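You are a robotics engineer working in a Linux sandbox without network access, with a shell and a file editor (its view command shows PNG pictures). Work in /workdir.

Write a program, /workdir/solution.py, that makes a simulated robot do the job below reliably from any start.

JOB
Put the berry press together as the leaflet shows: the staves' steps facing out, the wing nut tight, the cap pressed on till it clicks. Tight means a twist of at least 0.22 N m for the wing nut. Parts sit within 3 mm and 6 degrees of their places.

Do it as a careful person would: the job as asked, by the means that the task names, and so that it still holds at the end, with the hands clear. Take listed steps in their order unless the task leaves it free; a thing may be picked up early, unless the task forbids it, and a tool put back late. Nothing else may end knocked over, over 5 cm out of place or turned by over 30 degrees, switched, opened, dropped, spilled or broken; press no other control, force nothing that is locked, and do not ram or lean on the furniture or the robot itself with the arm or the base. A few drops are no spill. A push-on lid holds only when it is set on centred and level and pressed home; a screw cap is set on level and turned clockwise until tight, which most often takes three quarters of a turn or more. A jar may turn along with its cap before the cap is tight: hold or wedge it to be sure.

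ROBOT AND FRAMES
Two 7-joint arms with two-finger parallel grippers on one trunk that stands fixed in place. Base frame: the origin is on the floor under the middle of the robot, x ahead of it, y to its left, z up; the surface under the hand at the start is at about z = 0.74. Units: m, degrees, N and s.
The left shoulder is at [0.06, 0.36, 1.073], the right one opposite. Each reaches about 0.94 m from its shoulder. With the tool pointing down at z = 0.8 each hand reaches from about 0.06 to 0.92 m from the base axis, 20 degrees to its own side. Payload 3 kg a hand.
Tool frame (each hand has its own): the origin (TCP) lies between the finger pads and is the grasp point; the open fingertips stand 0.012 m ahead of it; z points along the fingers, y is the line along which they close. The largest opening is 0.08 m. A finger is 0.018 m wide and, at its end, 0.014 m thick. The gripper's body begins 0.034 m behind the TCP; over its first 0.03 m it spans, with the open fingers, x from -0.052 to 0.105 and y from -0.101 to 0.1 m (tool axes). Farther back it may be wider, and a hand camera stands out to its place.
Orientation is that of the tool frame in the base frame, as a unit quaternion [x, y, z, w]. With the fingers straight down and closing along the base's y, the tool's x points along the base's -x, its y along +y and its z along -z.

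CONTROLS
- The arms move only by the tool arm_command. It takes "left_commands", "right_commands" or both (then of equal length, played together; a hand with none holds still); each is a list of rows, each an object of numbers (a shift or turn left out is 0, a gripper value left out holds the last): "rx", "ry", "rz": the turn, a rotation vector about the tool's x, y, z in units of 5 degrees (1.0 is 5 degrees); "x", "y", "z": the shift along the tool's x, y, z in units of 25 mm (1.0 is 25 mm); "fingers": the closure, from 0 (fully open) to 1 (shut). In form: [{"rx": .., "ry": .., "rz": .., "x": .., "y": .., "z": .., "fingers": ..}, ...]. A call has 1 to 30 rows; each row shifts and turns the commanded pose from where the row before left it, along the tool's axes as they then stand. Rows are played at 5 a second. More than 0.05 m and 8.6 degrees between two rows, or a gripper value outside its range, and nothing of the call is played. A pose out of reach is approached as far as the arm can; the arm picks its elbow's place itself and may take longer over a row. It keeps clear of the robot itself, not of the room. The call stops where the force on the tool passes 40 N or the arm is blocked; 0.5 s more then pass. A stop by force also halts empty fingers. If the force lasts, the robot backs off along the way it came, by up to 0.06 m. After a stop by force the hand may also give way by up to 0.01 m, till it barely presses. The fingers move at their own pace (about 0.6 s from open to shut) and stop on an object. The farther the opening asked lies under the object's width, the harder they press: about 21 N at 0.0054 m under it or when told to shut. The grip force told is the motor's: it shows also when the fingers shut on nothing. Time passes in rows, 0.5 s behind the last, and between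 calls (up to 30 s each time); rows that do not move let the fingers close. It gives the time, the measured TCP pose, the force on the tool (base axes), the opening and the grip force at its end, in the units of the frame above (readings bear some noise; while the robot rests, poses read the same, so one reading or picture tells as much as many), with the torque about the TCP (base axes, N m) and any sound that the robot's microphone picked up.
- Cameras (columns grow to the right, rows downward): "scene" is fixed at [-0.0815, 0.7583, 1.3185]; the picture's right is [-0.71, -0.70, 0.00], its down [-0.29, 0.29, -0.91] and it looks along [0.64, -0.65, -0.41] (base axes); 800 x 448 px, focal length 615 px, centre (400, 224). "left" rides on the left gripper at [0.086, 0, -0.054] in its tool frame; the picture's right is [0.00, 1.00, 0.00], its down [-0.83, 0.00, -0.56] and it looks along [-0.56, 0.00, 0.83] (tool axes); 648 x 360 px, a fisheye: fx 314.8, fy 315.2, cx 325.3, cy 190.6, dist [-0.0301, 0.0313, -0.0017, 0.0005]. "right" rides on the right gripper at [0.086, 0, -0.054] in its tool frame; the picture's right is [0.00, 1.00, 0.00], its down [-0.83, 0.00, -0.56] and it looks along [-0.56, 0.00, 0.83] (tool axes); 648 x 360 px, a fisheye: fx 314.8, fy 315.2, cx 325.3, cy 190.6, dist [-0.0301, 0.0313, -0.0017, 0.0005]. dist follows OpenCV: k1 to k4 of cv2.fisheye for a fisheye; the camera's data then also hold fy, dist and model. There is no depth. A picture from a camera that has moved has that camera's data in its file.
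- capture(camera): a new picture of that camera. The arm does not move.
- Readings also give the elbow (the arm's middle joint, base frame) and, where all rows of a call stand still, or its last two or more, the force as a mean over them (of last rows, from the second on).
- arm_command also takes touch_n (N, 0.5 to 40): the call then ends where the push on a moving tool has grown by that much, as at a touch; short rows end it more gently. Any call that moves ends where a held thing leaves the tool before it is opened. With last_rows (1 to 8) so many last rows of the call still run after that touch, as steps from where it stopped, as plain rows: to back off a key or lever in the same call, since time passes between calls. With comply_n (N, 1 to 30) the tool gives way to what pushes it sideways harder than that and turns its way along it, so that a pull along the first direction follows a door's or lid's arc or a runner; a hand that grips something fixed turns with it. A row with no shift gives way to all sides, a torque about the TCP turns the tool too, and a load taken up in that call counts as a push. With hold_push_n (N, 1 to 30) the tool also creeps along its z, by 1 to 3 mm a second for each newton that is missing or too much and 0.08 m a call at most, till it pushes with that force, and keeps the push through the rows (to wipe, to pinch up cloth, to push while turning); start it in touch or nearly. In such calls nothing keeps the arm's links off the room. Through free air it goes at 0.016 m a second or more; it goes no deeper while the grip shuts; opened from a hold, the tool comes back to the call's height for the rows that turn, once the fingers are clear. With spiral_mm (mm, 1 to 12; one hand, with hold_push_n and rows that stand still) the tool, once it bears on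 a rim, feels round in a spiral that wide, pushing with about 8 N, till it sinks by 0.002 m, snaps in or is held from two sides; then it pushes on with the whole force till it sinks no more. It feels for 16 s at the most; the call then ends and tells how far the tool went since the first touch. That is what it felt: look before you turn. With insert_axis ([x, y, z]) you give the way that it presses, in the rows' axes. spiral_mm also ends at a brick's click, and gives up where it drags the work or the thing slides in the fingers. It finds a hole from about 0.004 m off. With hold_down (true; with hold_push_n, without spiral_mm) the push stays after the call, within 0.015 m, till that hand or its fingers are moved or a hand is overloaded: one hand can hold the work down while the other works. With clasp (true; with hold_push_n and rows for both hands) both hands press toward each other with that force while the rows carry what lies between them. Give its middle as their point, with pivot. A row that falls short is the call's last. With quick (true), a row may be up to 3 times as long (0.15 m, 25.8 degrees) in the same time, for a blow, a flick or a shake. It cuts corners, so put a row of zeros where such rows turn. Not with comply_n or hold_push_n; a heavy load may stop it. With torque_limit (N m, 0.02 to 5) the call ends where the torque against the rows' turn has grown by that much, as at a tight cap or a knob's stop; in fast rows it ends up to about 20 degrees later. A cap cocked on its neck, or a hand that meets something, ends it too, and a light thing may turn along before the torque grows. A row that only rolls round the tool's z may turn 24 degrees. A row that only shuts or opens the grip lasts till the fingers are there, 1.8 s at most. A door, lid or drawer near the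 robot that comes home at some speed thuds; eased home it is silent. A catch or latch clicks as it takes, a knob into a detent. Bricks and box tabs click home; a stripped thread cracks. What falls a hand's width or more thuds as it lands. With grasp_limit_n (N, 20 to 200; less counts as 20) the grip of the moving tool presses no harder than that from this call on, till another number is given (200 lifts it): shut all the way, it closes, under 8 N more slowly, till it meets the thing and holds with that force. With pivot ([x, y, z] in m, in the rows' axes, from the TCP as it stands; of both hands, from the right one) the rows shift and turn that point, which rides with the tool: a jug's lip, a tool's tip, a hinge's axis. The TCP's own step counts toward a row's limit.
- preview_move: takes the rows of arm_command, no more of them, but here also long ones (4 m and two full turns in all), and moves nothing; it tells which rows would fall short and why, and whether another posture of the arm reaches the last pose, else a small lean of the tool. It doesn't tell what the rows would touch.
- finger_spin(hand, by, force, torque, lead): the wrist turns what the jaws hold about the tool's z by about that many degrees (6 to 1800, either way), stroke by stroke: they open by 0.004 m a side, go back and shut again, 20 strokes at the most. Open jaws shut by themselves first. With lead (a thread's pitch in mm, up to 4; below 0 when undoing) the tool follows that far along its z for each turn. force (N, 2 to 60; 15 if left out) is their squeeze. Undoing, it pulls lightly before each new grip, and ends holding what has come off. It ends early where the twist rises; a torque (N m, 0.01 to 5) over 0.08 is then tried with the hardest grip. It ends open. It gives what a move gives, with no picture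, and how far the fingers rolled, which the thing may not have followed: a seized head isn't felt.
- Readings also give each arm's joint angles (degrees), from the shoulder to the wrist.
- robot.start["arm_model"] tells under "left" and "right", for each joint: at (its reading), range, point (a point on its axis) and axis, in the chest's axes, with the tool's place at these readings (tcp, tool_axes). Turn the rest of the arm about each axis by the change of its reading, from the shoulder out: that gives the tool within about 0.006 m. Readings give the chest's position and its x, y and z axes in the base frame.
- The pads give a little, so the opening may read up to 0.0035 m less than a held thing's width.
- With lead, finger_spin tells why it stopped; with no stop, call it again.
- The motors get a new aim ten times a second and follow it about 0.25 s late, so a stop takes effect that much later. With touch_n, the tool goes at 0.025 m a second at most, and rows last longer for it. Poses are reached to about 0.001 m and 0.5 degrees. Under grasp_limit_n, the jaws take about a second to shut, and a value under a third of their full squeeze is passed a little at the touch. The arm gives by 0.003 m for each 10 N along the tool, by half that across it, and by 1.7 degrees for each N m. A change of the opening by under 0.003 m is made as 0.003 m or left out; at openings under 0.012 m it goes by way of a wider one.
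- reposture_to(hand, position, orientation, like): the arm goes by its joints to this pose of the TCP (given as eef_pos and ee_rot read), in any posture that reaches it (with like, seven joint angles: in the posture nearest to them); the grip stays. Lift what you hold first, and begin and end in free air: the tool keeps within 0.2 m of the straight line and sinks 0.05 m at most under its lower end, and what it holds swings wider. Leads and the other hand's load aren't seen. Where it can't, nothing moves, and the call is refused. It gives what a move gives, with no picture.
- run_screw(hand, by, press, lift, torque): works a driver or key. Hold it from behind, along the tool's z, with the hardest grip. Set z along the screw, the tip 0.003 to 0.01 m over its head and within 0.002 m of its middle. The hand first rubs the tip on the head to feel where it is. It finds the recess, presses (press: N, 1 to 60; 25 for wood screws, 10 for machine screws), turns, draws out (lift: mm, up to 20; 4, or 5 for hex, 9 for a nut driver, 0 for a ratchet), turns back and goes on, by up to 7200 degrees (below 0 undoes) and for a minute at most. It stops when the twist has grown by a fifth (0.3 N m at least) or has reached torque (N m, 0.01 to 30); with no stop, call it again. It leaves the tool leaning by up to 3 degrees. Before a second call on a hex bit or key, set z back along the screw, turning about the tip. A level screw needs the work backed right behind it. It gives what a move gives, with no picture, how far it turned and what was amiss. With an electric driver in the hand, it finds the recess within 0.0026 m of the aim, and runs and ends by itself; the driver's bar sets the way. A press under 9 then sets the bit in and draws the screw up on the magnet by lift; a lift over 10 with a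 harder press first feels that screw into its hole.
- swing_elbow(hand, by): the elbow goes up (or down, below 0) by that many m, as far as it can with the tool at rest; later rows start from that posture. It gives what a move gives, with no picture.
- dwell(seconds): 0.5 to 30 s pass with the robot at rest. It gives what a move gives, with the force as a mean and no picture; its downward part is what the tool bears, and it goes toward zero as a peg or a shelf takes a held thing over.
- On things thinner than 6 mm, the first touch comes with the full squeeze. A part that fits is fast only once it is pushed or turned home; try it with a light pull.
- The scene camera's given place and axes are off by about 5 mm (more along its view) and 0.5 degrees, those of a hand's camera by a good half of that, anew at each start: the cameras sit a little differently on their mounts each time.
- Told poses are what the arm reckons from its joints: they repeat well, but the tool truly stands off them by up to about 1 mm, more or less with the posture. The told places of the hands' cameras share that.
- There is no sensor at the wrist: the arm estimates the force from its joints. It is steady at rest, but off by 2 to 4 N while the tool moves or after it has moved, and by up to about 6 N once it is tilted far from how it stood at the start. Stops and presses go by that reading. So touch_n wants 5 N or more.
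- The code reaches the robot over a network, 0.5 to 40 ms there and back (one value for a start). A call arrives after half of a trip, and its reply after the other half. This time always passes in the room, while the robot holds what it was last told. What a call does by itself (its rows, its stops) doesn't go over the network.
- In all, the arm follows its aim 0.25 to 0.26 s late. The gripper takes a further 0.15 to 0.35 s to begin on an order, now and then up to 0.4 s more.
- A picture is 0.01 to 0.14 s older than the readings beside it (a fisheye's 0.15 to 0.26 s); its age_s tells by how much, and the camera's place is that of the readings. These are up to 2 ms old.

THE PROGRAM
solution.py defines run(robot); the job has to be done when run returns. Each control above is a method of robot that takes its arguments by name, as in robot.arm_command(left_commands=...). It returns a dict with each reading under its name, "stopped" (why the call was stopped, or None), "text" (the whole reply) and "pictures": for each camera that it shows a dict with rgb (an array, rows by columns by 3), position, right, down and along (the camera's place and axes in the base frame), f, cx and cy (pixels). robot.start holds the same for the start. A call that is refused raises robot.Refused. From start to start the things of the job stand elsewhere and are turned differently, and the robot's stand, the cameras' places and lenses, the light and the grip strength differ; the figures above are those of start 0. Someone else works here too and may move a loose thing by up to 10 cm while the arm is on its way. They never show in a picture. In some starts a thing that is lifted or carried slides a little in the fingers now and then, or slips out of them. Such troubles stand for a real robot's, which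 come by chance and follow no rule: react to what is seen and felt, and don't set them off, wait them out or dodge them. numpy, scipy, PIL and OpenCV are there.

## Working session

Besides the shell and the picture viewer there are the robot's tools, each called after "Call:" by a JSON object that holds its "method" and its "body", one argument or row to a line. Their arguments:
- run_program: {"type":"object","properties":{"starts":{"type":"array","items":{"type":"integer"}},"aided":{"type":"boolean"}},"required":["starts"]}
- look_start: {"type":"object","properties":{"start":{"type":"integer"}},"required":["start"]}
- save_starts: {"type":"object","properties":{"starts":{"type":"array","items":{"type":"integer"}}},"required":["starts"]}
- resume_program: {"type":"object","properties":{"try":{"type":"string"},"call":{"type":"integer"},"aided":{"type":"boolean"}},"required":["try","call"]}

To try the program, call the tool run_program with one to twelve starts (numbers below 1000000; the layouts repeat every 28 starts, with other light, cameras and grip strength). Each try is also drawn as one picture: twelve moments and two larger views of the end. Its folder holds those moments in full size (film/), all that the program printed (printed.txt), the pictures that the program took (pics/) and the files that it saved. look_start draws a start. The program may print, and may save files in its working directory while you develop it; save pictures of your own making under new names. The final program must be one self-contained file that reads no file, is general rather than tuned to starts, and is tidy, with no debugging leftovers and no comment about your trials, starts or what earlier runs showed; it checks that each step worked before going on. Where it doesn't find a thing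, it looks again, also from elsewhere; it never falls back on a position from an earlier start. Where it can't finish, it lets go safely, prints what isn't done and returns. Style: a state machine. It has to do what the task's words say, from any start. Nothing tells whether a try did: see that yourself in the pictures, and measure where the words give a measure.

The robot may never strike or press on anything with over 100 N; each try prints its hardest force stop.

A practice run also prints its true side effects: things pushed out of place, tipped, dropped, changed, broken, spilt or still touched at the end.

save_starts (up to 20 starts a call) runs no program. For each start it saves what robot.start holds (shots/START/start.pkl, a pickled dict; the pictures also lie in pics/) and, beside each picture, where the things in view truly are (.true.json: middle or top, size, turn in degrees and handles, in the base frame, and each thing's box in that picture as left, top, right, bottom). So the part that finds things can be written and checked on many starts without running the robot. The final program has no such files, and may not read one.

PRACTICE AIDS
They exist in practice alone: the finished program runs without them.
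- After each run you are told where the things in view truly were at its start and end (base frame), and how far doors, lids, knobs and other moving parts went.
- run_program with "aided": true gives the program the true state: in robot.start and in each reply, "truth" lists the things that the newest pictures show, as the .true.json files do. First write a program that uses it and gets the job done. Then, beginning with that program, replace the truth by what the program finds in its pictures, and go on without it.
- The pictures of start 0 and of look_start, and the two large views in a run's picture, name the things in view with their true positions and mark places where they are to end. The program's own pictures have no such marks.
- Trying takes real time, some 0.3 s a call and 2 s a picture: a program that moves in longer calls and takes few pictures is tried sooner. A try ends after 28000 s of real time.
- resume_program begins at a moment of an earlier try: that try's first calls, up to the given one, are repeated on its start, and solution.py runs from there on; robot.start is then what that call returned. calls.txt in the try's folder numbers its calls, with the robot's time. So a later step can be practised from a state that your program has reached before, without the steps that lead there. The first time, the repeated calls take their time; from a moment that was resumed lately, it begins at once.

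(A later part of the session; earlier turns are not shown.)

```bash
cd /workdir; cat src/e_view.py src/f_find.py
```

```text
# ---------------------------------------------------------------- pictures

def each_finger(kind, tool, opening):
    return [Thing(kind, tool @ flat_pose(0, 0, 0, yaw) @ pose((0, opening / 2, 0))) for yaw in (0, 180)]


def sample(image, pixels):
    pixels = pixels.astype(np.float32).reshape(len(pixels), -1, 2)
    return cv2.remap(image, pixels[..., 0], pixels[..., 1], cv2.INTER_LINEAR, borderMode=cv2.BORDER_REPLICATE)


class Camera:
    """What is learnt about a hand's camera: how it truly sits on its mount, and how it sees the bench's colour."""

    def __init__(self):
        self.mount = np.eye(4)
        self.bench = None


class View:
    """One picture of a hand's fisheye camera."""

    COARSE = 4

    def __init__(self, picture, camera, tool, opening):
        axes = np.array([picture["right"], picture["down"], picture["along"]]).T
        self.told = pose(picture["position"], Rotation.from_matrix(axes).as_matrix())
        self.focal, self.centre = np.array([picture["f"], picture["fy"]]), np.array([picture["cx"], picture["cy"]])
        self.lens = [*picture["dist"][::-1], 1.0]
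        self.camera, self.tool, self.opening = camera, tool, opening
        self.fingers = each_finger(FINGER, tool, opening)
        rgb = np.asarray(picture["rgb"], np.float32)
        self.size = np.array(rgb.shape[1::-1])
        logs = np.log(cv2.GaussianBlur(rgb, (0, 0), 0.8) + 10)
        tones = np.stack([logs[..., 0] - logs[..., 1], logs[..., 1] - logs[..., 2], logs[..., 1]], -1)
        bench = self.bench_tone(tones)
        self.image = cv2.GaussianBlur(rgb, (0, 0), 0.5) * float(140 / np.exp(bench[2]))
        self.colours = self.classify(tones - bench, rgb[..., 0] > 248)

    @property
    def where(self):
        return self.told @ self.camera.mount

    def project(self, points, where=None):
        local = apply(inverse(self.where if where is None else where), points)
        aside = np.hypot(local[..., 0], local[..., 1]) + 1e-12
        angle = np.minimum(np.arctan2(aside, local[..., 2]), 1.5)
        return local[..., :2] * (angle * np.polyval(self.lens, angle ** 2) / aside)[..., None] * self.focal + self.centre

    def coarse_rays(self):
        """The ray through the middle of each block of pixels."""
        grid = np.meshgrid(*(np.arange(self.COARSE // 2, n, self.COARSE) for n in self.size))
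        flat = (np.stack(grid, -1).reshape(-1, 2) - self.centre) / self.focal
        angle = bent = norm(flat)
        for _ in range(5):
            angle = bent / np.polyval(self.lens, angle ** 2)
        return np.column_stack([unit(flat) * np.sin(angle)[:, None], np.cos(angle)]) @ self.where[:3, :3].T

    def inside(self, pixels, margin=5):
        in_frame = ((pixels > margin) & (pixels < self.size - margin - 1)).all(-1)
        return in_frame & (norm((pixels - self.centre) / self.focal) < 1.05)

    def bench_tone(self, tones):
        """The bench's colour in this picture; the camera's first picture tells what to look for."""
        half, rays = self.COARSE // 2, self.coarse_rays()
        tones = tones[half::self.COARSE, half::self.COARSE].reshape(-1, 3)[rays[:, 2] < -0.7]
        if self.camera.bench is None:
            self.camera.bench = np.median(tones, 0)
        alike = (abs(tones - self.camera.bench) < (0.07, 0.07, 0.8)).all(1)
        return np.median(tones[alike], 0) if alike.sum() > 200 else self.camera.bench

    @staticmethod
    def classify(tones, glare):
        """For each colour of the palette, how likely each pixel has it (0 to 255)."""
        likely = []
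        for lit, shaded, width in PALETTE:
            offset, line = (tones - lit) / width, (shaded - lit) / width
            offset -= np.clip(offset @ line / (line @ line), 0, 1)[..., None] * line
            likely.append((1 + np.einsum("ijk,ijk->ij", offset, offset) / 4) ** -4)
        likely[WOOD][glare] += 0.1
        return (255 * np.array(likely) / sum(likely)).astype(np.uint8)

    def sees(self, points, things):
        """Which points lie in the picture with none of the things before them."""
        seen = self.inside(self.project(points))
        eye = self.where[:3, 3]
        rays = points[seen] - eye
        seen[seen] = first_hit(things, eye, rays) > 1 - 0.7 * MM / norm(rays)
        return seen


# ---------------------------------------------------------------- fitting shapes to pictures

class Outline:
    """Points on the edges of a thing that a view should show, and where the picture has an edge near each."""

    def __init__(self, view, thing, others):
        shape, self.view, self.colour = thing.kind.shape, view, thing.kind.colour
        eye = apply(inverse(thing.where), view.where[:3, 3])
        facing = ((eye - shape.ends[:, :1]) * shape.normals).sum(2) > 0
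        contour = facing[:, 0] != facing[:, 1]
        edges = np.flatnonzero(contour | (facing.all(1) & shape.sharp))
        ends = view.project(apply(thing.where, shape.ends[edges]))
        length = np.cumsum(np.r_[0, np.minimum(norm(ends[:, 1] - ends[:, 0]), 600)])
        self.spacing = np.clip(length[-1] / 200, 2.5, 10)
        marks = np.interp(np.arange(self.spacing / 2, length[-1], self.spacing), length, np.arange(len(length)))
        edges, share = edges[marks.astype(int)], marks[:, None] % 1
        points = shape.ends[edges, 0] * (1 - share) + shape.ends[edges, 1] * share
        seen = view.sees(apply(thing.where, points), [thing, *others])
        edges, self.points = edges[seen], points[seen]
        self.contour = contour[edges]
        self.along = unit(shape.ends[edges, 1] - shape.ends[edges, 0])
        self.outward = unit(shape.normals[edges].sum(1))
        self.per_mm = view.focal[0] * MM / norm(self.points - eye)
        self.zoom = max(1.0, np.median(self.per_mm) / 1.6) if seen.any() else 1.0

    def measure(self, where, reach):
        """Finds the best edge within reach (pixels; more of them in a close view) across each point."""
        reach = np.round(2 * reach * self.zoom) / 2
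        pixels, ahead, outside = (self.view.project(apply(where, self.points + 0.2 * MM * d))
                                  for d in (0, self.along, self.outward))
        along = unit(ahead - pixels)
        across = along[:, ::-1] * (1, -1)
        across *= np.where(((outside - pixels) * across).sum(1) < 0, -1, 1)[:, None]
        steps = np.arange(-reach - 1, reach + 1.1, 0.5)
        line = pixels[:, None] + steps[:, None] * across[:, None]
        profile = sum(sample(self.view.image, line + k * along[:, None]) for k in (-1, 0, 1)) / 3
        slope = norm(profile[:, 2:] - profile[:, :-2])
        peak = (slope[:, 1:-1] >= slope[:, :-2]) & (slope[:, 1:-1] > slope[:, 2:])
        inner, outer = (sample(self.view.colours[self.colour], line[:, 2:-2] + k * across[:, None]) / 255
                        for k in (-2, 2))
        fitting = (0.15 + inner) * np.where(self.contour[:, None], 1.3 - outer, 0.3 + outer)
        merit = peak * np.minimum(slope[:, 1:-1], 12 + 0.2 * slope[:, 1:-1]) * fitting
        best = (merit * np.exp(-(steps[2:-2] / reach) ** 2)).argmax(1)
        rows = np.arange(len(best))
        before, top, after = (slope[rows, best + k] for k in range(3))
        self.offsets = steps[best + 2] + np.clip(0.25 * (before - after) / np.minimum(before - 2 * top + after, -1e-6), -1, 1)
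        self.found, self.across = pixels + self.offsets[:, None] * across, across
        self.weights = np.clip((top - 2.5) / 7, 0, 1) * peak[rows, best]

    def errors(self, where, camera=None, swell=0.0):
        """How far each point lies from its edge. Swell (mm) allows for rounded edges and blur, which alter sizes."""
        pixels = self.view.project(apply(where, self.points), camera)
        misses = ((pixels - self.found) * self.across).sum(1) + swell * self.per_mm * self.contour
        return misses * self.weights / self.zoom

    def matches(self):
        """How well each point lies on its edge (0 to 1), at the swell that suits best."""
        misses = self.offsets - np.linspace(-0.5, 0.5, 5)[:, None] * self.per_mm * self.contour
        return max(self.weights * np.exp(-(misses / 1.2 / self.zoom) ** 2), key=np.sum)


def outlines(thing, views, others):
    found = [Outline(view, thing, [*others, *view.fingers]) for view in views]
    return [outline for outline in found if len(outline.points) > 3]


def improve(errors, guess, scale):
    """Robust Gauss-Newton steps on parameters given in units of their expected spread."""
    now = errors(guess)
    slopes = np.column_stack([(errors(guess + 0.01 * k) - now) / 0.01 for k in np.eye(len(guess))])
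    change = np.zeros(len(guess))
    for _ in range(4):
        weighted = slopes.T / (1 + ((now + slopes @ change) / scale) ** 2) / (2 * scale) ** 2
        change = -np.linalg.solve(weighted @ slopes + np.eye(len(guess)), weighted @ now + guess)
    return guess + change


def spread(shift, degrees):
    return np.r_[np.array(shift) * MM, np.radians(degrees)]


ON_BENCH = spread((8, 8, 0), (0, 0, 20))
ANYHOW = spread((6, 6, 6), (12, 12, 12))
REACHES = (6, 4, 2.5, 1.5)


def fit(thing, views, others, freedom, frame=None, reaches=REACHES):
    """The thing, moved till its edges match the views. Freedom is the likely error in the frame (else about its middle)."""
    frame = pose(thing.middle) if frame is None else frame
    free, local = np.flatnonzero(freedom), inverse(frame) @ thing.where

    def moved(values):
        six = np.zeros(6)
        six[free] = values[1:] * freedom[free]
        return frame @ twist(six) @ local

    def errors(values):
        where = moved(values)
        return np.concatenate([outline.errors(where, swell=0.4 * values[0]) for outline in lines])

    values = np.zeros(1 + len(free))
    for count, reach in enumerate(reaches):
        if count % 2 == 0:
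            lines = outlines(Thing(thing.kind, moved(values)), views, others)
        if not lines:
            break
        for outline in lines:
            outline.measure(moved(values), reach)
        values = improve(errors, values, reach / 4)
    return Thing(thing.kind, moved(values))


def rate(thing, views, others):
    """Notes on the thing how much of it shows, what share of that the views bear out, and the weight of that evidence."""
    points, normals = apply(thing.where, thing.kind.skin), thing.kind.skin_normals @ thing.where[:3, :3].T
    tints, matches = [], []
    thing.shown = thing.agreement = thing.evidence = 0.0
    for outline in outlines(thing, views, others):
        view = outline.view
        front = points[(unit(view.where[:3, 3] - points) * normals).sum(1) > 0.3]
        seen = front[view.sees(front, [thing, *others, *view.fingers])]
        if len(seen):
            outline.measure(thing.where, 2.5)
            matches.append(outline.matches())
            tints.append(sample(view.colours[thing.kind.colour], view.project(seen)).ravel() / 255)
            thing.shown = max(thing.shown, len(seen) / len(front))
            thing.evidence += outline.spacing * (matches[-1] - 0.3).sum()
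    if matches:
        tint = min(1.0, np.concatenate(tints).mean() / 0.7)
        thing.agreement, thing.evidence = np.concatenate(matches).mean() * tint, thing.evidence * tint
    return thing


def best_fit(guesses, views, others, freedom, frame=None, reaches=REACHES):
    """The fit, among those from these guesses, with the most evidence; in doubt, the upright one."""
    fits = [rate(fit(guess, views, others, freedom, frame, reaches), views, others) for guess in guesses]
    return max(fits, key=lambda thing: thing.evidence * (1.05 if thing.upright else 1))


def unless_beaten(expected, rival):
    """The expected fit, unless the rival has clearly more evidence."""
    return rival if rival.evidence > 1.25 * max(expected.evidence, 0) + 15 else expected


def calibrate(camera, base, views):
    """Sets the camera's mount from its views of the base and of its own finger pads; returns the base as it sees it."""
    freedom = np.r_[spread((3, 3, 3), (0.4, 0.4, 0.4)), spread((5, 5, 1), (0, 0, 3))]
    first_mount, pads = camera.mount, each_finger(PAD, views[0].tool, views[0].opening)

    def poses(values):
        return first_mount @ twist((values * freedom)[:6]), base.where @ twist((values * freedom)[6:])

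    def errors(values):
        mount, where = poses(values)
        return np.concatenate([line.errors(where, line.view.told @ mount) for line in lines]
                              + [line.errors(pad.where, line.view.told @ mount) for line, pad in zip(pad_lines, pads)])

    values = np.zeros(12)
    for reach in (10, 7, 5, 3, 2, 2, 1.5):
        camera.mount, where = poses(values)
        lines = outlines(Thing(BASE, where), views, [])
        pad_lines = [Outline(views[0], pad, []) for pad in pads]
        for line in lines:
            line.measure(where, reach)
        for line, pad in zip(pad_lines, pads):
            line.measure(pad.where, 2.5 * reach)
            line.weights *= line.points[:, 1] > 3 * MM  # the gripping face is grooved
        values = improve(errors, values, reach / 4)
    camera.mount, where = poses(values)
    return Thing(BASE, where)


# ---------------------------------------------------------------- finding things

BELIEVED, SURE = 0.42, 0.62


def colour_labels(view, rays, known):
    """The likeliest colour at each pixel. The rack is paler than the staves, and counts as bench where it is known."""
    labels = view.colours.argmax(0).astype(np.uint8)
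    blocks = first_hit([thing for thing in known if thing.kind is RACK], view.where[:3, 3], rays) < np.inf
    if blocks.any():
        rack = cv2.resize(blocks.reshape(view.size[::-1] // view.COARSE).astype(np.uint8), tuple(view.size)) > 0
        warmth = cv2.GaussianBlur(np.log(view.image[..., 0] + 10) - np.log(view.image[..., 2] + 10), (0, 0), 1)
        labels[rack & (labels == WOOD) & (warmth < np.percentile(warmth[rack], 30) + 0.1)] = GREY
    return labels


class Hull:
    """A grid of cells over a region, with how well the views agree that each is filled with each colour."""

    STEP = 4 * MM

    def __init__(self, views, known, low, high):
        xs, ys, zs = (np.arange(a + self.STEP / 2, b, self.STEP) for a, b in zip(low, high))
        self.low = np.array(low) - self.STEP
        self.fill = np.zeros((len(PALETTE), len(xs) + 2, len(ys) + 2, len(zs) + 2), np.uint8)
        sights = []
        for view in views:
            eye, rays = view.where[:3, 3], view.coarse_rays()
            depth = first_hit([*known, *view.fingers], eye, rays)
            landing = eye[0] + rays[:, 0] * (TABLE_Z - eye[2]) / np.minimum(rays[:, 2], -0.01)
            depth[landing < low[0]] = 0  # what lies past the bench's near edge may have any colour
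            depth = ndimage.minimum_filter(depth.reshape(view.size[::-1] // view.COARSE), 2)
            sights.append((view, colour_labels(view, rays, known), depth))
        level = np.stack(np.meshgrid(xs, ys, [0.0], indexing="ij"), -1).reshape(-1, 3)
        for k, z in enumerate(zs, 1):
            votes = np.zeros((len(PALETTE), len(level)), np.float32)
            for view, labels, depth in sights:
                cells = np.flatnonzero(votes[GREY] < 2)
                points = level[cells] + z * UP
                pixels = view.project(points)
                seen = view.inside(pixels, 1)
                column, row = np.round(pixels[seen]).astype(int).T
                clear = norm(points[seen] - view.where[:3, 3]) < depth[row // view.COARSE, column // view.COARSE]
                votes[labels[row, column][clear], cells[seen][clear]] += 1
            total = votes.sum(0)
            fill = (votes - 0.3 * (total - votes) - 1.5 * votes[GREY]) / (total + 0.7) * (votes[GREY] < 2)
            self.fill[:, 1:-1, 1:-1, k] = 255 * np.clip(fill, 0, 1).reshape(-1, len(xs), len(ys))

    def read(self, colour, points):
        cells = np.moveaxis(np.floor((points - self.low) / self.STEP).astype(int), -1, 0)
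        return self.fill[colour].ravel()[np.ravel_multi_index(cells, self.fill.shape[1:], "clip")] / 255

    def cells(self, colour):
        return self.low + (np.argwhere(self.fill[colour] > 60) + 0.5) * self.STEP

    def erase(self, thing):
        """Takes the cells that a thing explains out of the hull."""
        cells = self.cells(thing.kind.colour)
        explained = box_gaps(apply(inverse(thing.where), cells), thing.kind.shape.bounds) < 5.5 * MM
        self.fill[thing.kind.colour][tuple(((cells[explained] - self.low) / self.STEP).astype(int).T)] = 0

    def scores(self, kind, poses, count=None):
        """How well the kind at each pose fills the hull and leaves the space round it empty."""
        inner, outer = (self.read(kind.colour, apply_each(poses, points[:count])) for points in (kind.core, kind.shell))
        return inner.mean(1) - 0.7 * outer.mean(1)

    def ranked(self, kind, poses):
        """The poses that score, the best first."""
        scores = np.concatenate([self.scores(kind, batch) for batch in np.array_split(poses, len(poses) // 2000 + 1)])
        return poses[np.argsort(-scores)[:np.count_nonzero(scores > 0.12)]]

    def placings(self, kind, axes, origins, most):
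        """The few origins at which the kind, turned so, looks likeliest at a glance."""
        poses = np.tile(pose(axes=axes), (len(origins), 1, 1))
        poses[:, :3, 3] = origins
        return poses[np.argsort(-self.scores(kind, poses, 16))[:most]]

    def resting_guesses(self, kind):
        """Poses of the kind in each of its ways to rest on the bench."""
        cells, poses = self.cells(kind.colour), []
        step = min(15.0, np.degrees(5 * MM / kind.shape.radius))
        for rest in kind.rests:
            for yaw in np.arange(0, 360 / (kind.fold if abs(rest[2, 2]) > 0.99 else 1), step):
                axes = turn("z", yaw) @ rest
                origins, height = cells - axes @ kind.anchor, kind.resting(axes)[2, 3]
                origins = np.unique(origins[abs(origins[:, 2] - height) <= self.STEP] * (1, 1, 0), axis=0)
                poses.append(self.placings(kind, axes, origins + height * UP, 150))
        return self.ranked(kind, np.concatenate(poses))

    def tumbled_guesses(self, kind, near=None):
        """Poses of the kind turned in any way, anywhere or near a point, each shaken till it fills the hull best."""
        cells, random = self.cells(kind.colour), np.random.default_rng(0)
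        if near is not None:
            cells = cells[norm(cells - near) < kind.shape.radius]
        cells = cells[random.permutation(len(cells))[:500]]
        poses = self.ranked(kind, np.concatenate([self.placings(kind, axes, cells - axes @ kind.anchor, 4)
                                                  for axes in Rotation.random(1000, 0).as_matrix()]))[:150]
        for size in (1, 1, 0.6, 0.6, 0.4, 0.4) if len(poses) else ():
            shakes = [twist(size * spread((3, 3, 3), (7, 7, 7)) * random.normal(size=6)) for _ in range(24)]
            shaken = poses[:, None] @ pose(kind.shape.middle) @ [np.eye(4), *shakes] @ pose(-kind.shape.middle)
            poses = np.array([batch[self.scores(kind, batch).argmax()] for batch in shaken])
        return self.ranked(kind, poses)


def look_alikes(thing):
    """The thing, and its half turns that are easily mistaken for it."""
    axes = {STAVE: "xyz", RING: "x", NUT: "x", CAP: "x"}.get(thing.kind, "")
    twins = [Thing(thing.kind, thing.where @ thing.kind.half_turn(axis)) for axis in axes]
    return [thing] + [twin for twin in twins if twin.on_bench or not thing.on_bench]


def distinct(kind, guesses, most):
    """The first few guesses that differ clearly, and the first for each way to rest."""
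    chosen = []
    for guess in (Thing(kind, where) for where in guesses[:400]):
        new_rest = guess.on_bench and all(norm(thing.where[2, :3] - guess.where[2, :3]) > 0.1 for thing in chosen)
        if new_rest or (len(chosen) < most
                        and all(cKDTree(thing.corners).query(guess.corners)[0].max() > 6 * MM for thing in chosen)):
            chosen.append(guess)
    return chosen


def nearest_views(point, views, count=9):
    showing = [view for view in views if view.inside(view.project(point))]
    return sorted(showing, key=lambda view: norm(view.where[:3, 3] - point))[:count]


def overlap(thing, other):
    """Whether two things of a kind take up the same room."""
    core = apply(inverse(other.where) @ thing.where, thing.kind.core)
    return other.kind is thing.kind and (box_gaps(core, thing.kind.shape.bounds) == 0).mean() > 0.2


def best_tumbled(guesses, views, others):
    """The best fit of a thing that may lean on something. If it nearly rests on the bench, it probably does."""
    thing = best_fit(guesses, views[:5], others, ANYHOW, reaches=(9, 6, *REACHES))
    thing = best_fit(look_alikes(thing), views, others, ANYHOW)
    kind, axes = thing.kind, thing.where[:3, :3]
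    for rest in kind.rests:
        levelled = Rotation.from_rotvec(np.cross(axes @ rest[2], UP)).as_matrix() @ axes
        settled = Thing(kind, kind.resting(levelled, *thing.middle[:2]))
        if settled.on_bench and norm(settled.corners - thing.corners).max() < 3 * MM:
            return best_fit([settled], views, others, ON_BENCH)
    return thing


def find(kind, count, hull, views, known, resting=True, believed=BELIEVED):
    """Up to count things of a kind, besides the known ones. What rests on the bench is sought apart from what doesn't."""
    guesses, found = hull.resting_guesses(kind) if resting else hull.tumbled_guesses(kind), []
    for _ in range(count + 10):
        if len(found) == count or not len(guesses):
            break
        middles = apply_each(guesses, kind.shape.middle[None])[:, 0]
        close = norm(middles - middles[0]) < max(0.45 * kind.shape.radius, 12 * MM)
        near, others = nearest_views(middles[0], views), [*known, *found]
        if resting:
            thing = best_fit(distinct(kind, guesses[close], 5), near[:5], others, ON_BENCH)
            thing = best_fit(look_alikes(thing), near, others, ON_BENCH)
            if kind in LEAFLET_ORDER and BELIEVED / 2 < thing.agreement < SURE:
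                rivals = [thing, *distinct(kind, hull.tumbled_guesses(kind, thing.middle), 10)]
                thing = unless_beaten(thing, best_tumbled(rivals, near, others))
        else:
            thing = best_tumbled(distinct(kind, guesses[close], 10), near, others)
        guesses = guesses[~close]
        if thing.agreement > believed and not any(overlap(thing, other) for other in others):
            found.append(thing)
            hull.erase(thing)
            guesses = guesses[hull.read(kind.colour, apply_each(guesses, kind.core[:20])).mean(1) > 0.15]
    return found


def find_leaflet(base, views):
    """The leaflet's board behind the base, found by its bright edge: first its foot, then its sides."""
    def contrast(poses, inner, outer):
        total = 0
        for view in views:
            pixels = [view.project(apply_each(poses, points * MM)) for points in (inner, outer)]
            step = (sample(view.image, pixels[0]) - sample(view.image, pixels[1])).mean(2)
            total = total + (np.clip(step, -10, 25) * view.inside(pixels[0])).sum(1)
        return poses[np.argmax(total)]

    foot = np.linspace((1, -130, 6.5), (1, 130, 6.5), 30)
    where = contrast(np.array([base.where @ flat_pose(x, 0.03, 0, yaw) for x in np.arange(0.12, 0.3, 0.002)
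                               for yaw in np.arange(-12, 12.1, 1)]), foot, foot - (6, 0, 0))
    sides = np.concatenate([np.linspace((5, y, 13.5), (140, y, 250), 20) for y in (-208, 208)])
    where = contrast(np.array([where @ pose((0, y, 0)) for y in np.arange(-0.2, 0.2, 0.002)]),
                     sides, sides * (1, 1.03, 1))
    return fit(Thing(LEAFLET, where), views, [base], spread((4, 4, 0), (0, 0, 1)), reaches=(4, 3, 2))
```

```bash
cd /workdir; cat src/g_room.py src/h_plan.py
```

```text
# ---------------------------------------------------------------- keeping clear

FULL_OPENING = 80 * MM
TIGHTEST = 2.2 * MM  # the least room that is planned for
SCRAPING = 0.5 * MM  # the least room that is put up with
OVER_LOOSE = TABLE_Z + STAVE.shape.corners[:, 2].max()


def hand_boxes(opening):
    """The hand's half at y > 0 as boxes (low corner, high corner) in the tool frame; the fingertip comes first."""
    jaw = opening / 2 / MM
    return np.array([
        [(-9, jaw, -8), (9, jaw + 14, 12)],
        [(-10, jaw + 2, -16), (10, jaw + 21, -8)],
        [(-12, jaw, -35), (12, jaw + 27, -16)],
        [(-16, -1, -40), (16, 101, -34.5)],
        [(-21, -1, -95), (21, 102, -40)],
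        [(-52, -1, -80), (-20, 18, -45)],
        [(20, -1, -125), (70, 22, -64)],
        [(70, -1, -100), (96, 30, -48)],
        [(96, -1, -100), (107, 30, -56)],
        [(-52, -1, -240), (52, 52, -95)],
        [(-75, -1, -180), (75, 75, -120)]]) * MM


class Room:
    """The things that the hand, its load and the arm have to keep clear of."""

    AMPLE = 25 * MM

    def __init__(self, things):
        self.points = np.concatenate([np.empty((0, 3)), *(apply(thing.where, thing.kind.cloud) for thing in things)])
        self.berths = np.concatenate([[], *(np.full(len(thing.kind.cloud), thing.kind.berth) for thing in things)])
        self.tree = cKDTree(self.points)

    def gap_to(self, where, boxes, near, mirrored=False):
        local = apply(inverse(where), self.points[near])
        if mirrored:
            local[:, 1] = abs(local[:, 1])
        close = box_gaps(local, np.array([[boxes[:, 0].min(0), boxes[:, 1].max(0)]])) < self.AMPLE + self.berths[near]
        return (box_gaps(local[close], boxes) - self.berths[near][close]).min(initial=self.AMPLE)

    def clearance(self, tools, opening, load=None, floor=TABLE_Z):
        """The room left round the hand at each tool pose. The load is a thing whose pose is given in the tool frame."""
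        places, boxes = tools[:, :3, 3], hand_boxes(opening)
        near = np.flatnonzero(box_gaps(self.points, np.array([[places.min(0), places.max(0) + 0.1 * UP]])) < 0.22)
        gaps = np.array([self.gap_to(tool, boxes, near, mirrored=True) for tool in tools] if len(near) else self.AMPLE)
        if load is not None:
            gaps = np.minimum(gaps, [self.gap_to(tool @ load.where, load.kind.shape.bounds, near) for tool in tools])
            gaps = np.minimum(gaps, places[:, 2] + (tools[:, 2, :3] @ load.corners.T).min(1) - floor)
        slopes = np.column_stack([tools[:, 2, 0], -abs(tools[:, 2, 1]), tools[:, 2, 2]])[:, None]
        heights = places[:, 2:] + np.minimum(slopes * boxes[:, 0], slopes * boxes[:, 1]).sum(2) - floor
        if floor == TABLE_Z:
            heights[:, 0] = np.where(heights[:, 0] > 0.7 * MM, self.AMPLE, 0)
        return np.minimum(gaps, heights.min(1))

    def clears_arm(self, chain, postures):
        """Whether the elbow, the forearm and the wrist are clear in all the postures."""
        joints = chain.forward(postures)[1]
        links = np.linspace(joints[:, 3], joints[:, 4], 5).reshape(-1, 3)
        return min(self.tree.query(links, distance_upper_bound=0.1)[0].min(), links[:, 2].min() - TABLE_Z) > 0.08


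def column(tool, rises):
    return np.array([raised(tool, rise) for rise in rises])


def arcs(start, end, winding):
    """Ways from one pose to another, the plainest first: bowed upward, drawn toward the robot, with the tool righted."""
    line = np.concatenate([start[None], path_between(start, end, winding)])
    yield line
    line = np.concatenate([start[None], path_between(start, end, winding, int(1.5 * len(line)) + 8)])
    swell = np.sin(np.linspace(0, np.pi, len(line)))[:, None]
    righting = np.cross(line[:, :3, 2], -UP)
    for back, right, rise in itertools.product((0, 0.1, 0.2), (0, 1), (0, 0.04, 0.08, 0.14)):
        if norm(righting).max() > 0.3 or not right:
            way = line.copy()
            way[:, :3, 3] += swell * (-back, 0, 0) + swell * (2 - swell) * rise * UP
            way[:, :3, :3] = Rotation.from_rotvec(right * swell * righting).as_matrix() @ line[:, :3, :3]
            yield way


def find_route(chain, joints, start, end, room, opening, load=None, over=0.0, slack=0.0):
    """Poses up and across to a clear place over the end, and the posture at the end itself; None if there is no way.

    That place is at least so far over the end, and the joints keep so much slack. The way across stays over the
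    tallest of the loose parts, since these may have been moved.
    """
    winding = chain.winding(joints, start, end)
    columns = [column(start, np.arange(0, 0.25, 0.008)), column(end, np.arange(over, 0.25, 0.008))]
    gaps = [room.clearance(poses, opening, load, OVER_LOOSE) for poses in columns]
    for wanted in (18 * MM, 7 * MM):
        first, last = (poses[np.argmax(gap >= wanted + 2 * MM)] for poses, gap in zip(columns, gaps))
        up, down = path_between(start, first, step=0.03), path_between(last, end, step=0.03)
        for across in arcs(first, last, winding):
            if any(room.clearance(poses, opening, load, OVER_LOOSE).min() < wanted for poses in (across[::3], across)):
                continue
            postures, misses = (v[0] for v in chain.follow(joints[None], np.concatenate([up, across, down])[None]))
            least = min(slack, chain.slack(joints) - 1)
            if misses.max() < MM and chain.slack(postures).min() > least and room.clears_arm(chain, postures):
                return np.concatenate([up, across]), postures[-1]
    return None

# ---------------------------------------------------------------- grips, and where each part belongs

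LEANS = (0, -12, 12, -24, 24, -35, 35, -45, 45)
ALL_ROUND = range(-180, 180, 10)
LIFT = 0.12


class Grip:
    """A way to hold a part: the tool's pose in the part's frame, and the width between the pads.

    The tool may come canted to one side; the part then rocks into line as the fingers close.
    """

    def __init__(self, tool, width, cost=0.0, cant=np.eye(4)):
        self.tool, self.width, self.cost, self.cant = tool, width, cost, cant
        self.opening = min(width + 18 * MM, FULL_OPENING) if width else 0.0


def grips(point, width, yaws=(0,), leans=LEANS, cost=0.0, cants=(0,)):
    return [Grip(pose(np.array(point) * MM, tool_axes(yaw, lean)), width * MM, cost + abs(cant) / 3, pose(axes=turn("x", cant)))
            for yaw, lean, cant in itertools.product(yaws, leans, cants)]


def stave_grips(height, leans, cost, cants=(0,)):
    """Across the stave's width and across its thickness, which is less over the step."""
    middle, thickness = (0, 11) if height < 74 else (-1.75, 7.5)
    return (grips((middle, 0, height), 34, (0, 180), leans, cost, cants)
            + grips((middle, 0, height), thickness, (90, 270), leans, cost + 0.7, cants))


# The grips from all round are for parts that have fallen over.
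GRIPS = {
    RING: [grip for yaw in (90, 270) for lean in (*LEANS, -40, 40, -50, 50)
           for grip in grips(heading(yaw) * np.sign(lean) * 2 + (55.5, 0, 21.5), 18, [yaw], [lean])]
    + grips((55.5, 0, 4), 18, (90, 270), (-130, 130, 180), 2.0),
    STAVE: stave_grips(92, LEANS, 0.0, (0, -7, 7)) + stave_grips(98, LEANS, 1.0, (0, -7, 7)) + stave_grips(62, ALL_ROUND, 1.0, (0, -12, 12))
    + [grip for height in (12, 30, 47, 85) for grip in stave_grips(height, ALL_ROUND, 2.0)],
    HOOP: grips((77, 0, 13), 14) + grips((77, 0, 13), 14, [180], cost=1.5)
    + [grip for wall in (45, 90, 135) for grip in grips(heading(wall) * 61 + 13 * UP, 3, (wall + 90, wall - 90), cost=2.0)],
    PLATE: grips((0, 0, 54), 32) + grips((0, 0, 42), 32, leans=ALL_ROUND, cost=2.0),
    SPACER: grips((0, 0, 25), 48) + grips((0, 0, 13), 48, leans=ALL_ROUND, cost=2.0),
    WASHER: grips((0, 0, 13), 38, leans=[0]) + grips((0, 0, 5), 38, cost=0.5),
    NUT: grips((0, 0, 16), 31.6) + grips((0, 0, 16), 31.6, (-30, 30), cost=1.5)
    + grips((0, 0, 13), 68, [90], ALL_ROUND, 2.0) + grips((0, 0, 10), 31.6, leans=ALL_ROUND, cost=2.5),
    CAP: grips((0, 0, 14), 22) + grips((0, 0, 8), 22, leans=ALL_ROUND, cost=2.0)}

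# Heights over the bench (mm): where a part ends, the top of what it goes onto, and how far it may slide down by itself.
SPINDLE_TOP = 182.4
SEATS = {RING: (35, 43, 4.5), STAVE: (39, 59, 14.5), HOOP: (112, 134, 3), PLATE: (43, SPINDLE_TOP, 57),
         SPACER: (95, SPINDLE_TOP, 34), WASHER: (143, SPINDLE_TOP, 4), NUT: (162, SPINDLE_TOP, 1.5),
         CAP: (175, SPINDLE_TOP, 1)}

# From how many degrees off a way to rest a part surely settles into it.
SETTLES = {RING: 70, STAVE: 0, HOOP: 45, PLATE: 50, SPACER: 30, WASHER: 45, NUT: 30, CAP: 20}


def same_poses(kind):
    """The turns that leave a part as it is."""
    spins = [flat_pose(0, 0, 0, 360 * k / kind.fold) for k in range(kind.fold)]
    return np.array(spins + [kind.half_turn("x") @ spin for spin in spins if kind.reversible])


class Goal:
    """Poses that a part may be put at, each at a cost. It is lined up at hover over one, and let go between the drops."""

    def __init__(self, poses, costs, hover, drops, on_press):
        self.poses, self.costs = np.array(poses), np.array(costs, float)
        self.hover, self.drops, self.on_press = hover, drops, on_press


def seat_goal(kind, base, seated):
    height, entry, drop = np.array(SEATS[kind]) * MM
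    if kind is STAVE:
        sockets = [seated[0].where @ flat_pose(0, 0, 0, yaw) @ pose((55.5 * MM, 0, 4 * MM)) for yaw in range(0, 360, 45)]
        poses = [socket for socket in sockets
                 if all(norm(thing.where[:3, 3] - socket[:3, 3]) > 0.02 for thing in seated[1:])]
    else:
        height += sum(thing.kind is kind for thing in seated) * kind.shape.corners[:, 2].max()
        yaws = np.arange(0, 360, 10 if kind is NUT else 360 / kind.fold) + (90 if kind is HOOP else 0)
        poses = [base.where @ flat_pose(0, 0, height, yaw) for yaw in yaws]
    return Goal(poses, [0] * len(poses), entry + 7 * MM - height, (min(drop, 1.5 * MM), drop), True)


def built_press(base):
    """Every part at its place, in the leaflet's order."""
    seated = []
    for kind in LEAFLET_ORDER:
        seated.append(Thing(kind, seat_goal(kind, base, seated).poses[0]))
    return seated


def last_step(kind):
    return len(LEAFLET_ORDER) - LEAFLET_ORDER[::-1].index(kind)


def ways_to_set_down(kind):
    """Orientations to let a part go in, each with a cost that grows with how far from upright it comes to rest."""
    for tilt, spin in [(0, 0), *itertools.product(range(10, 181, 10), range(0, 360, 90))]:
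        axes = turn("y", tilt) @ turn("z", spin)
        for rest in kind.rests:
            fall = min(np.degrees(np.arccos(np.clip(axes[2] @ twin[:3, :3].T @ rest[2], -1, 1))) for twin in same_poses(kind))
            if fall < SETTLES[kind] + 5:
                yield axes, tilt_of(rest) / 8 + fall / 15
                break


def handiness(kind, spots, room):
    """How handy each spot would be for a part: with room round it, and well within reach."""
    free = room.tree.query(spots)[0] - kind.shape.radius
    return 6 * np.minimum(free, 0.1) - 2 * abs(spots[:, 0] - 0.53) - 4 * np.maximum(abs(spots[:, 1]) - 0.45, 0), free


def bench_goal(kind, near, base, room):
    """Free places on the bench from which a part can be taken with a better grip."""
    spots = apply(base.where, [(x, y, 0.02) for x in np.arange(-0.3, -0.04, 0.025) for y in np.arange(-0.5, 0.51, 0.025)])
    merit, free = handiness(kind, spots, room)
    merit -= 0.5 * norm(spots - near) + 9 * (free < 0.02)
    ways, poses, costs = list(ways_to_set_down(kind)), [], []
    for _ in range(3):
        spot = spots[merit.argmax()]
        merit -= norm(spots - spot) < 0.12
        for (axes, cost), yaw in itertools.product(ways, range(0, 360, 30)):
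            poses.append(kind.resting(turn("z", yaw) @ axes, *spot[:2]))
            costs.append(cost)
    return Goal(poses, costs, 15 * MM, (MM, MM if kind is STAVE else 6 * MM), False)


# ---------------------------------------------------------------- choosing a grip and a goal

def cheapest(costs, extra):
    """The least of cost + extra(index), and its index. The extra is worked out only where it can matter."""
    best = (np.inf, None)
    for k in np.argsort(costs):
        if costs[k] >= best[0]:
            break
        best = min(best, (costs[k] + extra(k), k), key=lambda pair: pair[0])
    return best


def crowding(gap, tightest=TIGHTEST):
    return 3 * np.exp((TIGHTEST - gap) / (3 * MM)) if gap >= tightest else np.inf


def pointing_down(tools):
    return (tools[..., 2, 2] < -0.45) & (abs(tools[..., 2, 1]) < 0.6)


def pick_crowding(room, tool, opening, tightest=TIGHTEST):
    cost = crowding(room.clearance(tool[None], opening)[0], tightest)
    if cost < np.inf:
        above = room.clearance(column(tool, np.arange(0.015, 0.16, 0.02)), opening).min()
        cost = max(cost, crowding(above, tightest))
    return cost


def release_rise(room, tool, opening, goal, tightest=TIGHTEST):
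    """How far over its goal a part has to be let go for the hand to stay clear, and the cost of that place."""
    least, most = goal.drops
    if room.clearance(raised(tool, most)[None], opening)[0] < tightest:
        return most, np.inf
    rises = np.unique(np.maximum(most - np.array([0, 1, 2, 3, 4.5, 6, 9, 13, 20, 30]) * MM, least))[::-1]
    above = room.clearance(column(tool, most + np.arange(0.008, 0.16, 0.018)), opening).min()
    gaps = np.minimum.accumulate(np.minimum(above, room.clearance(column(tool, rises), opening)))
    costs = [crowding(gap, tightest) + (rise - least) / max(most, 10 * MM) for gap, rise in zip(gaps, rises)]
    return rises[gaps >= min(gaps[0] - 0.1 * MM, TIGHTEST)][-1], min(costs)


def best_place(arm, room, grip, goal):
    """The cost and the index of the best of the goal's poses for a part in this grip."""
    tools, costs = goal.poses @ grip.tool, np.full(len(goal.poses), np.inf)
    possible = pointing_down(tools) & (Room([]).clearance(raised(tools, goal.drops[1]), grip.opening) > TIGHTEST)
    if possible.any():
        costs[possible] = arm.chain.strain(tools[possible], max(goal.hover + 0.02, LIFT)) + goal.costs[possible]
    return cheapest(costs, lambda k: release_rise(room, tools[k], grip.opening, goal)[1])


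def ways_to_pick(arms, thing, room, worth):
    """Costs, arms, grips and the tool's poses for taking a thing, the likeliest first, while they cost under worth()."""
    twins, trials = thing.where @ same_poses(thing.kind), []
    wanted = twins @ np.array([grip.tool @ grip.cant for grip in GRIPS[thing.kind]])[:, None]
    tips = abs(wanted[..., 2, :3]) @ (9 * MM, 40 * MM, 12 * MM)
    lifts = np.maximum(0, TABLE_Z + 1.7 * MM + tips - wanted[..., 2, 3])
    picks, possible = raised(wanted, lifts), pointing_down(wanted) & (lifts < 12 * MM)
    for arm in arms if possible.any() else ():
        strains = np.full(possible.shape, np.inf)
        strains[possible] = arm.chain.strain(picks[possible], LIFT)
        trials += [(strain + grip.cost, arm, grip, tools) for strain, grip, tools in zip(strains, GRIPS[thing.kind], picks)]
    for costs, arm, grip, tools in sorted(trials, key=lambda trial: trial[0].min()):
        if costs.min() >= worth():
            break
        cost, twin = cheapest(costs, lambda k: pick_crowding(room, tools[k], grip.opening))
        if twin is not None:
            yield cost, arm, Grip(inverse(twins[twin]) @ tools[twin] @ grip.cant.T, grip.width), tools[twin]


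def hardness(arms, thing, everything):
    """The cost of the easiest way to take a thing."""
    costs = [np.inf]
    for cost, *_ in ways_to_pick(arms, thing, Room(everything), lambda: min(costs)):
        costs.append(cost)
    return min(costs)


class Trip:
    """One part's way: the arm, its grip, the tool's pose to pick it, the goal and the pose chosen there.

    Without a goal, the part is dragged to that pose. Hold is the grip's pose as it was last seen.
    """

    def __init__(self, cost, thing, arm, grip, pick, goal, target):
        self.cost, self.thing, self.arm, self.grip = cost, thing, arm, grip
        self.pick, self.goal, self.target, self.hold = pick, goal, target, grip.tool
        self.ends = (pick, target @ grip.tool)

    def is_like(self, other):
        """Whether the same hand begins or ends both trips alike."""
        return self.arm is other.arm and any(angle_between(a, b) < 10 and norm((a - b)[:3, 3]) < 10 * MM
                                             for a, b in zip(self.ends, other.ends))

    @property
    def load(self):
        return Thing(self.thing.kind, inverse(self.grip.tool))

    @property
    def over_target(self):
        return raised(self.target @ self.grip.tool, self.goal.hover)


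def trips(arms, thing, goal, everything, count):
    """The best few ways to take a thing to a goal."""
    others, found = Room(without(everything, thing)), []
    for cost, arm, grip, pick in ways_to_pick(arms, thing, Room(everything),
                                              lambda: found[count - 1].cost if len(found) >= count else np.inf):
        place_cost, target = best_place(arm, others, grip, goal)
        if target is not None:
            found.append(Trip(cost + place_cost, thing, arm, grip, pick, goal, goal.poses[target]))
            found.sort(key=lambda trip: trip.cost)
    return found


def clear_slides(thing, room):
    """Shifts along the bench that take a thing past all others, each with its gain in handiness; the best first."""
    inner, near = thing.kind.shape.bounds + np.array([[2], [-2]]) * MM, np.arange(len(room.points))
    shifts = []
    for direction in range(0, 360, 15):
        way = [heading(direction) * length for length in np.arange(0.01, 0.26, 0.01)]
        shifts += list(itertools.takewhile(lambda shift: room.gap_to(shifted(thing.where, shift), inner, near) > 0, way))[2::3]
    gains = handiness(thing.kind, thing.middle + np.array([(0, 0, 0), *shifts]), room)[0]
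    return [(gains[k + 1] - gains[0], shifts[k]) for k in np.argsort(-gains[1:])]


def fingertips_on(thing):
    """Poses of the shut fingertips just over points of a thing's top, and the cost of each."""
    skin, cloud = apply(thing.where, thing.kind.skin), apply(thing.where, thing.kind.cloud)
    tops = skin[thing.kind.skin_normals @ thing.where[2, :3] > 0.6]
    for x, y, _ in tops[np.argsort(norm(tops - thing.middle))[::len(tops) // 14 + 1]]:
        point = np.array([x, y, cloud[norm(cloud[:, :2] - (x, y)) < 17 * MM, 2].max() + 4 * MM])
        for yaw, lean, cant in itertools.product(range(0, 360, 20), range(-45, 46, 15), range(-24, 25, 12)):
            axes = tool_axes(yaw, lean) @ turn("x", cant)
            tip = axes @ np.r_[(-9, -14) * np.sign(axes[2, :2].round(3)), 12] * MM
            yield pose(point - tip, axes), (point[2] - TABLE_Z) / 0.02 + norm(point - thing.middle) / 0.03


def drags(arms, thing, everything, count):
    """The best few ways to drag a thing that can't be gripped where it lies; if there are any, to where it can be."""
    def frees(shift):
        moved = Thing(thing.kind, shifted(thing.where, shift))
        return hardness(arms, moved, [moved, *without(everything, thing)]) < np.inf

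    def ways(slides):
        for cost, arm, tool in starts:
            ends = np.array([shifted(tool, shift) for _, shift in slides])
            for (gain, shift), end, strain in zip(slides, ends, arm.chain.strain(ends, LIFT)):
                if (strain < np.inf and pick_crowding(others, end, 0.0) < np.inf
                        and others.clearance(path_between(tool, end, step=0.015), 0.0).min() > TIGHTEST):
                    grip = Grip(inverse(thing.where) @ tool, 0.0)
                    yield Trip(cost - 8 * gain, thing, arm, grip, tool, None, shifted(thing.where, shift))
                    break

    room, others = Room(everything), Room(without(everything, thing))
    tools, costs = map(np.array, zip(*fingertips_on(thing)))
    starts = sorted(((cost, arm, tool) for arm in arms for cost, tool in zip(costs + arm.chain.strain(tools, LIFT), tools)
                     if cost < np.inf), key=lambda start: start[0])
    starts = list(itertools.islice((start for start in starts if pick_crowding(room, start[2], 0.0) < np.inf), 150))
    slides = clear_slides(thing, others) if starts else []
    for chosen in ([slide for slide in slides if frees(slide[1])], [slide for slide in slides if slide[0] > 0.03]):
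        found = list(itertools.islice(ways(chosen), count if chosen else 0))
        if found:
            break
    return found
```

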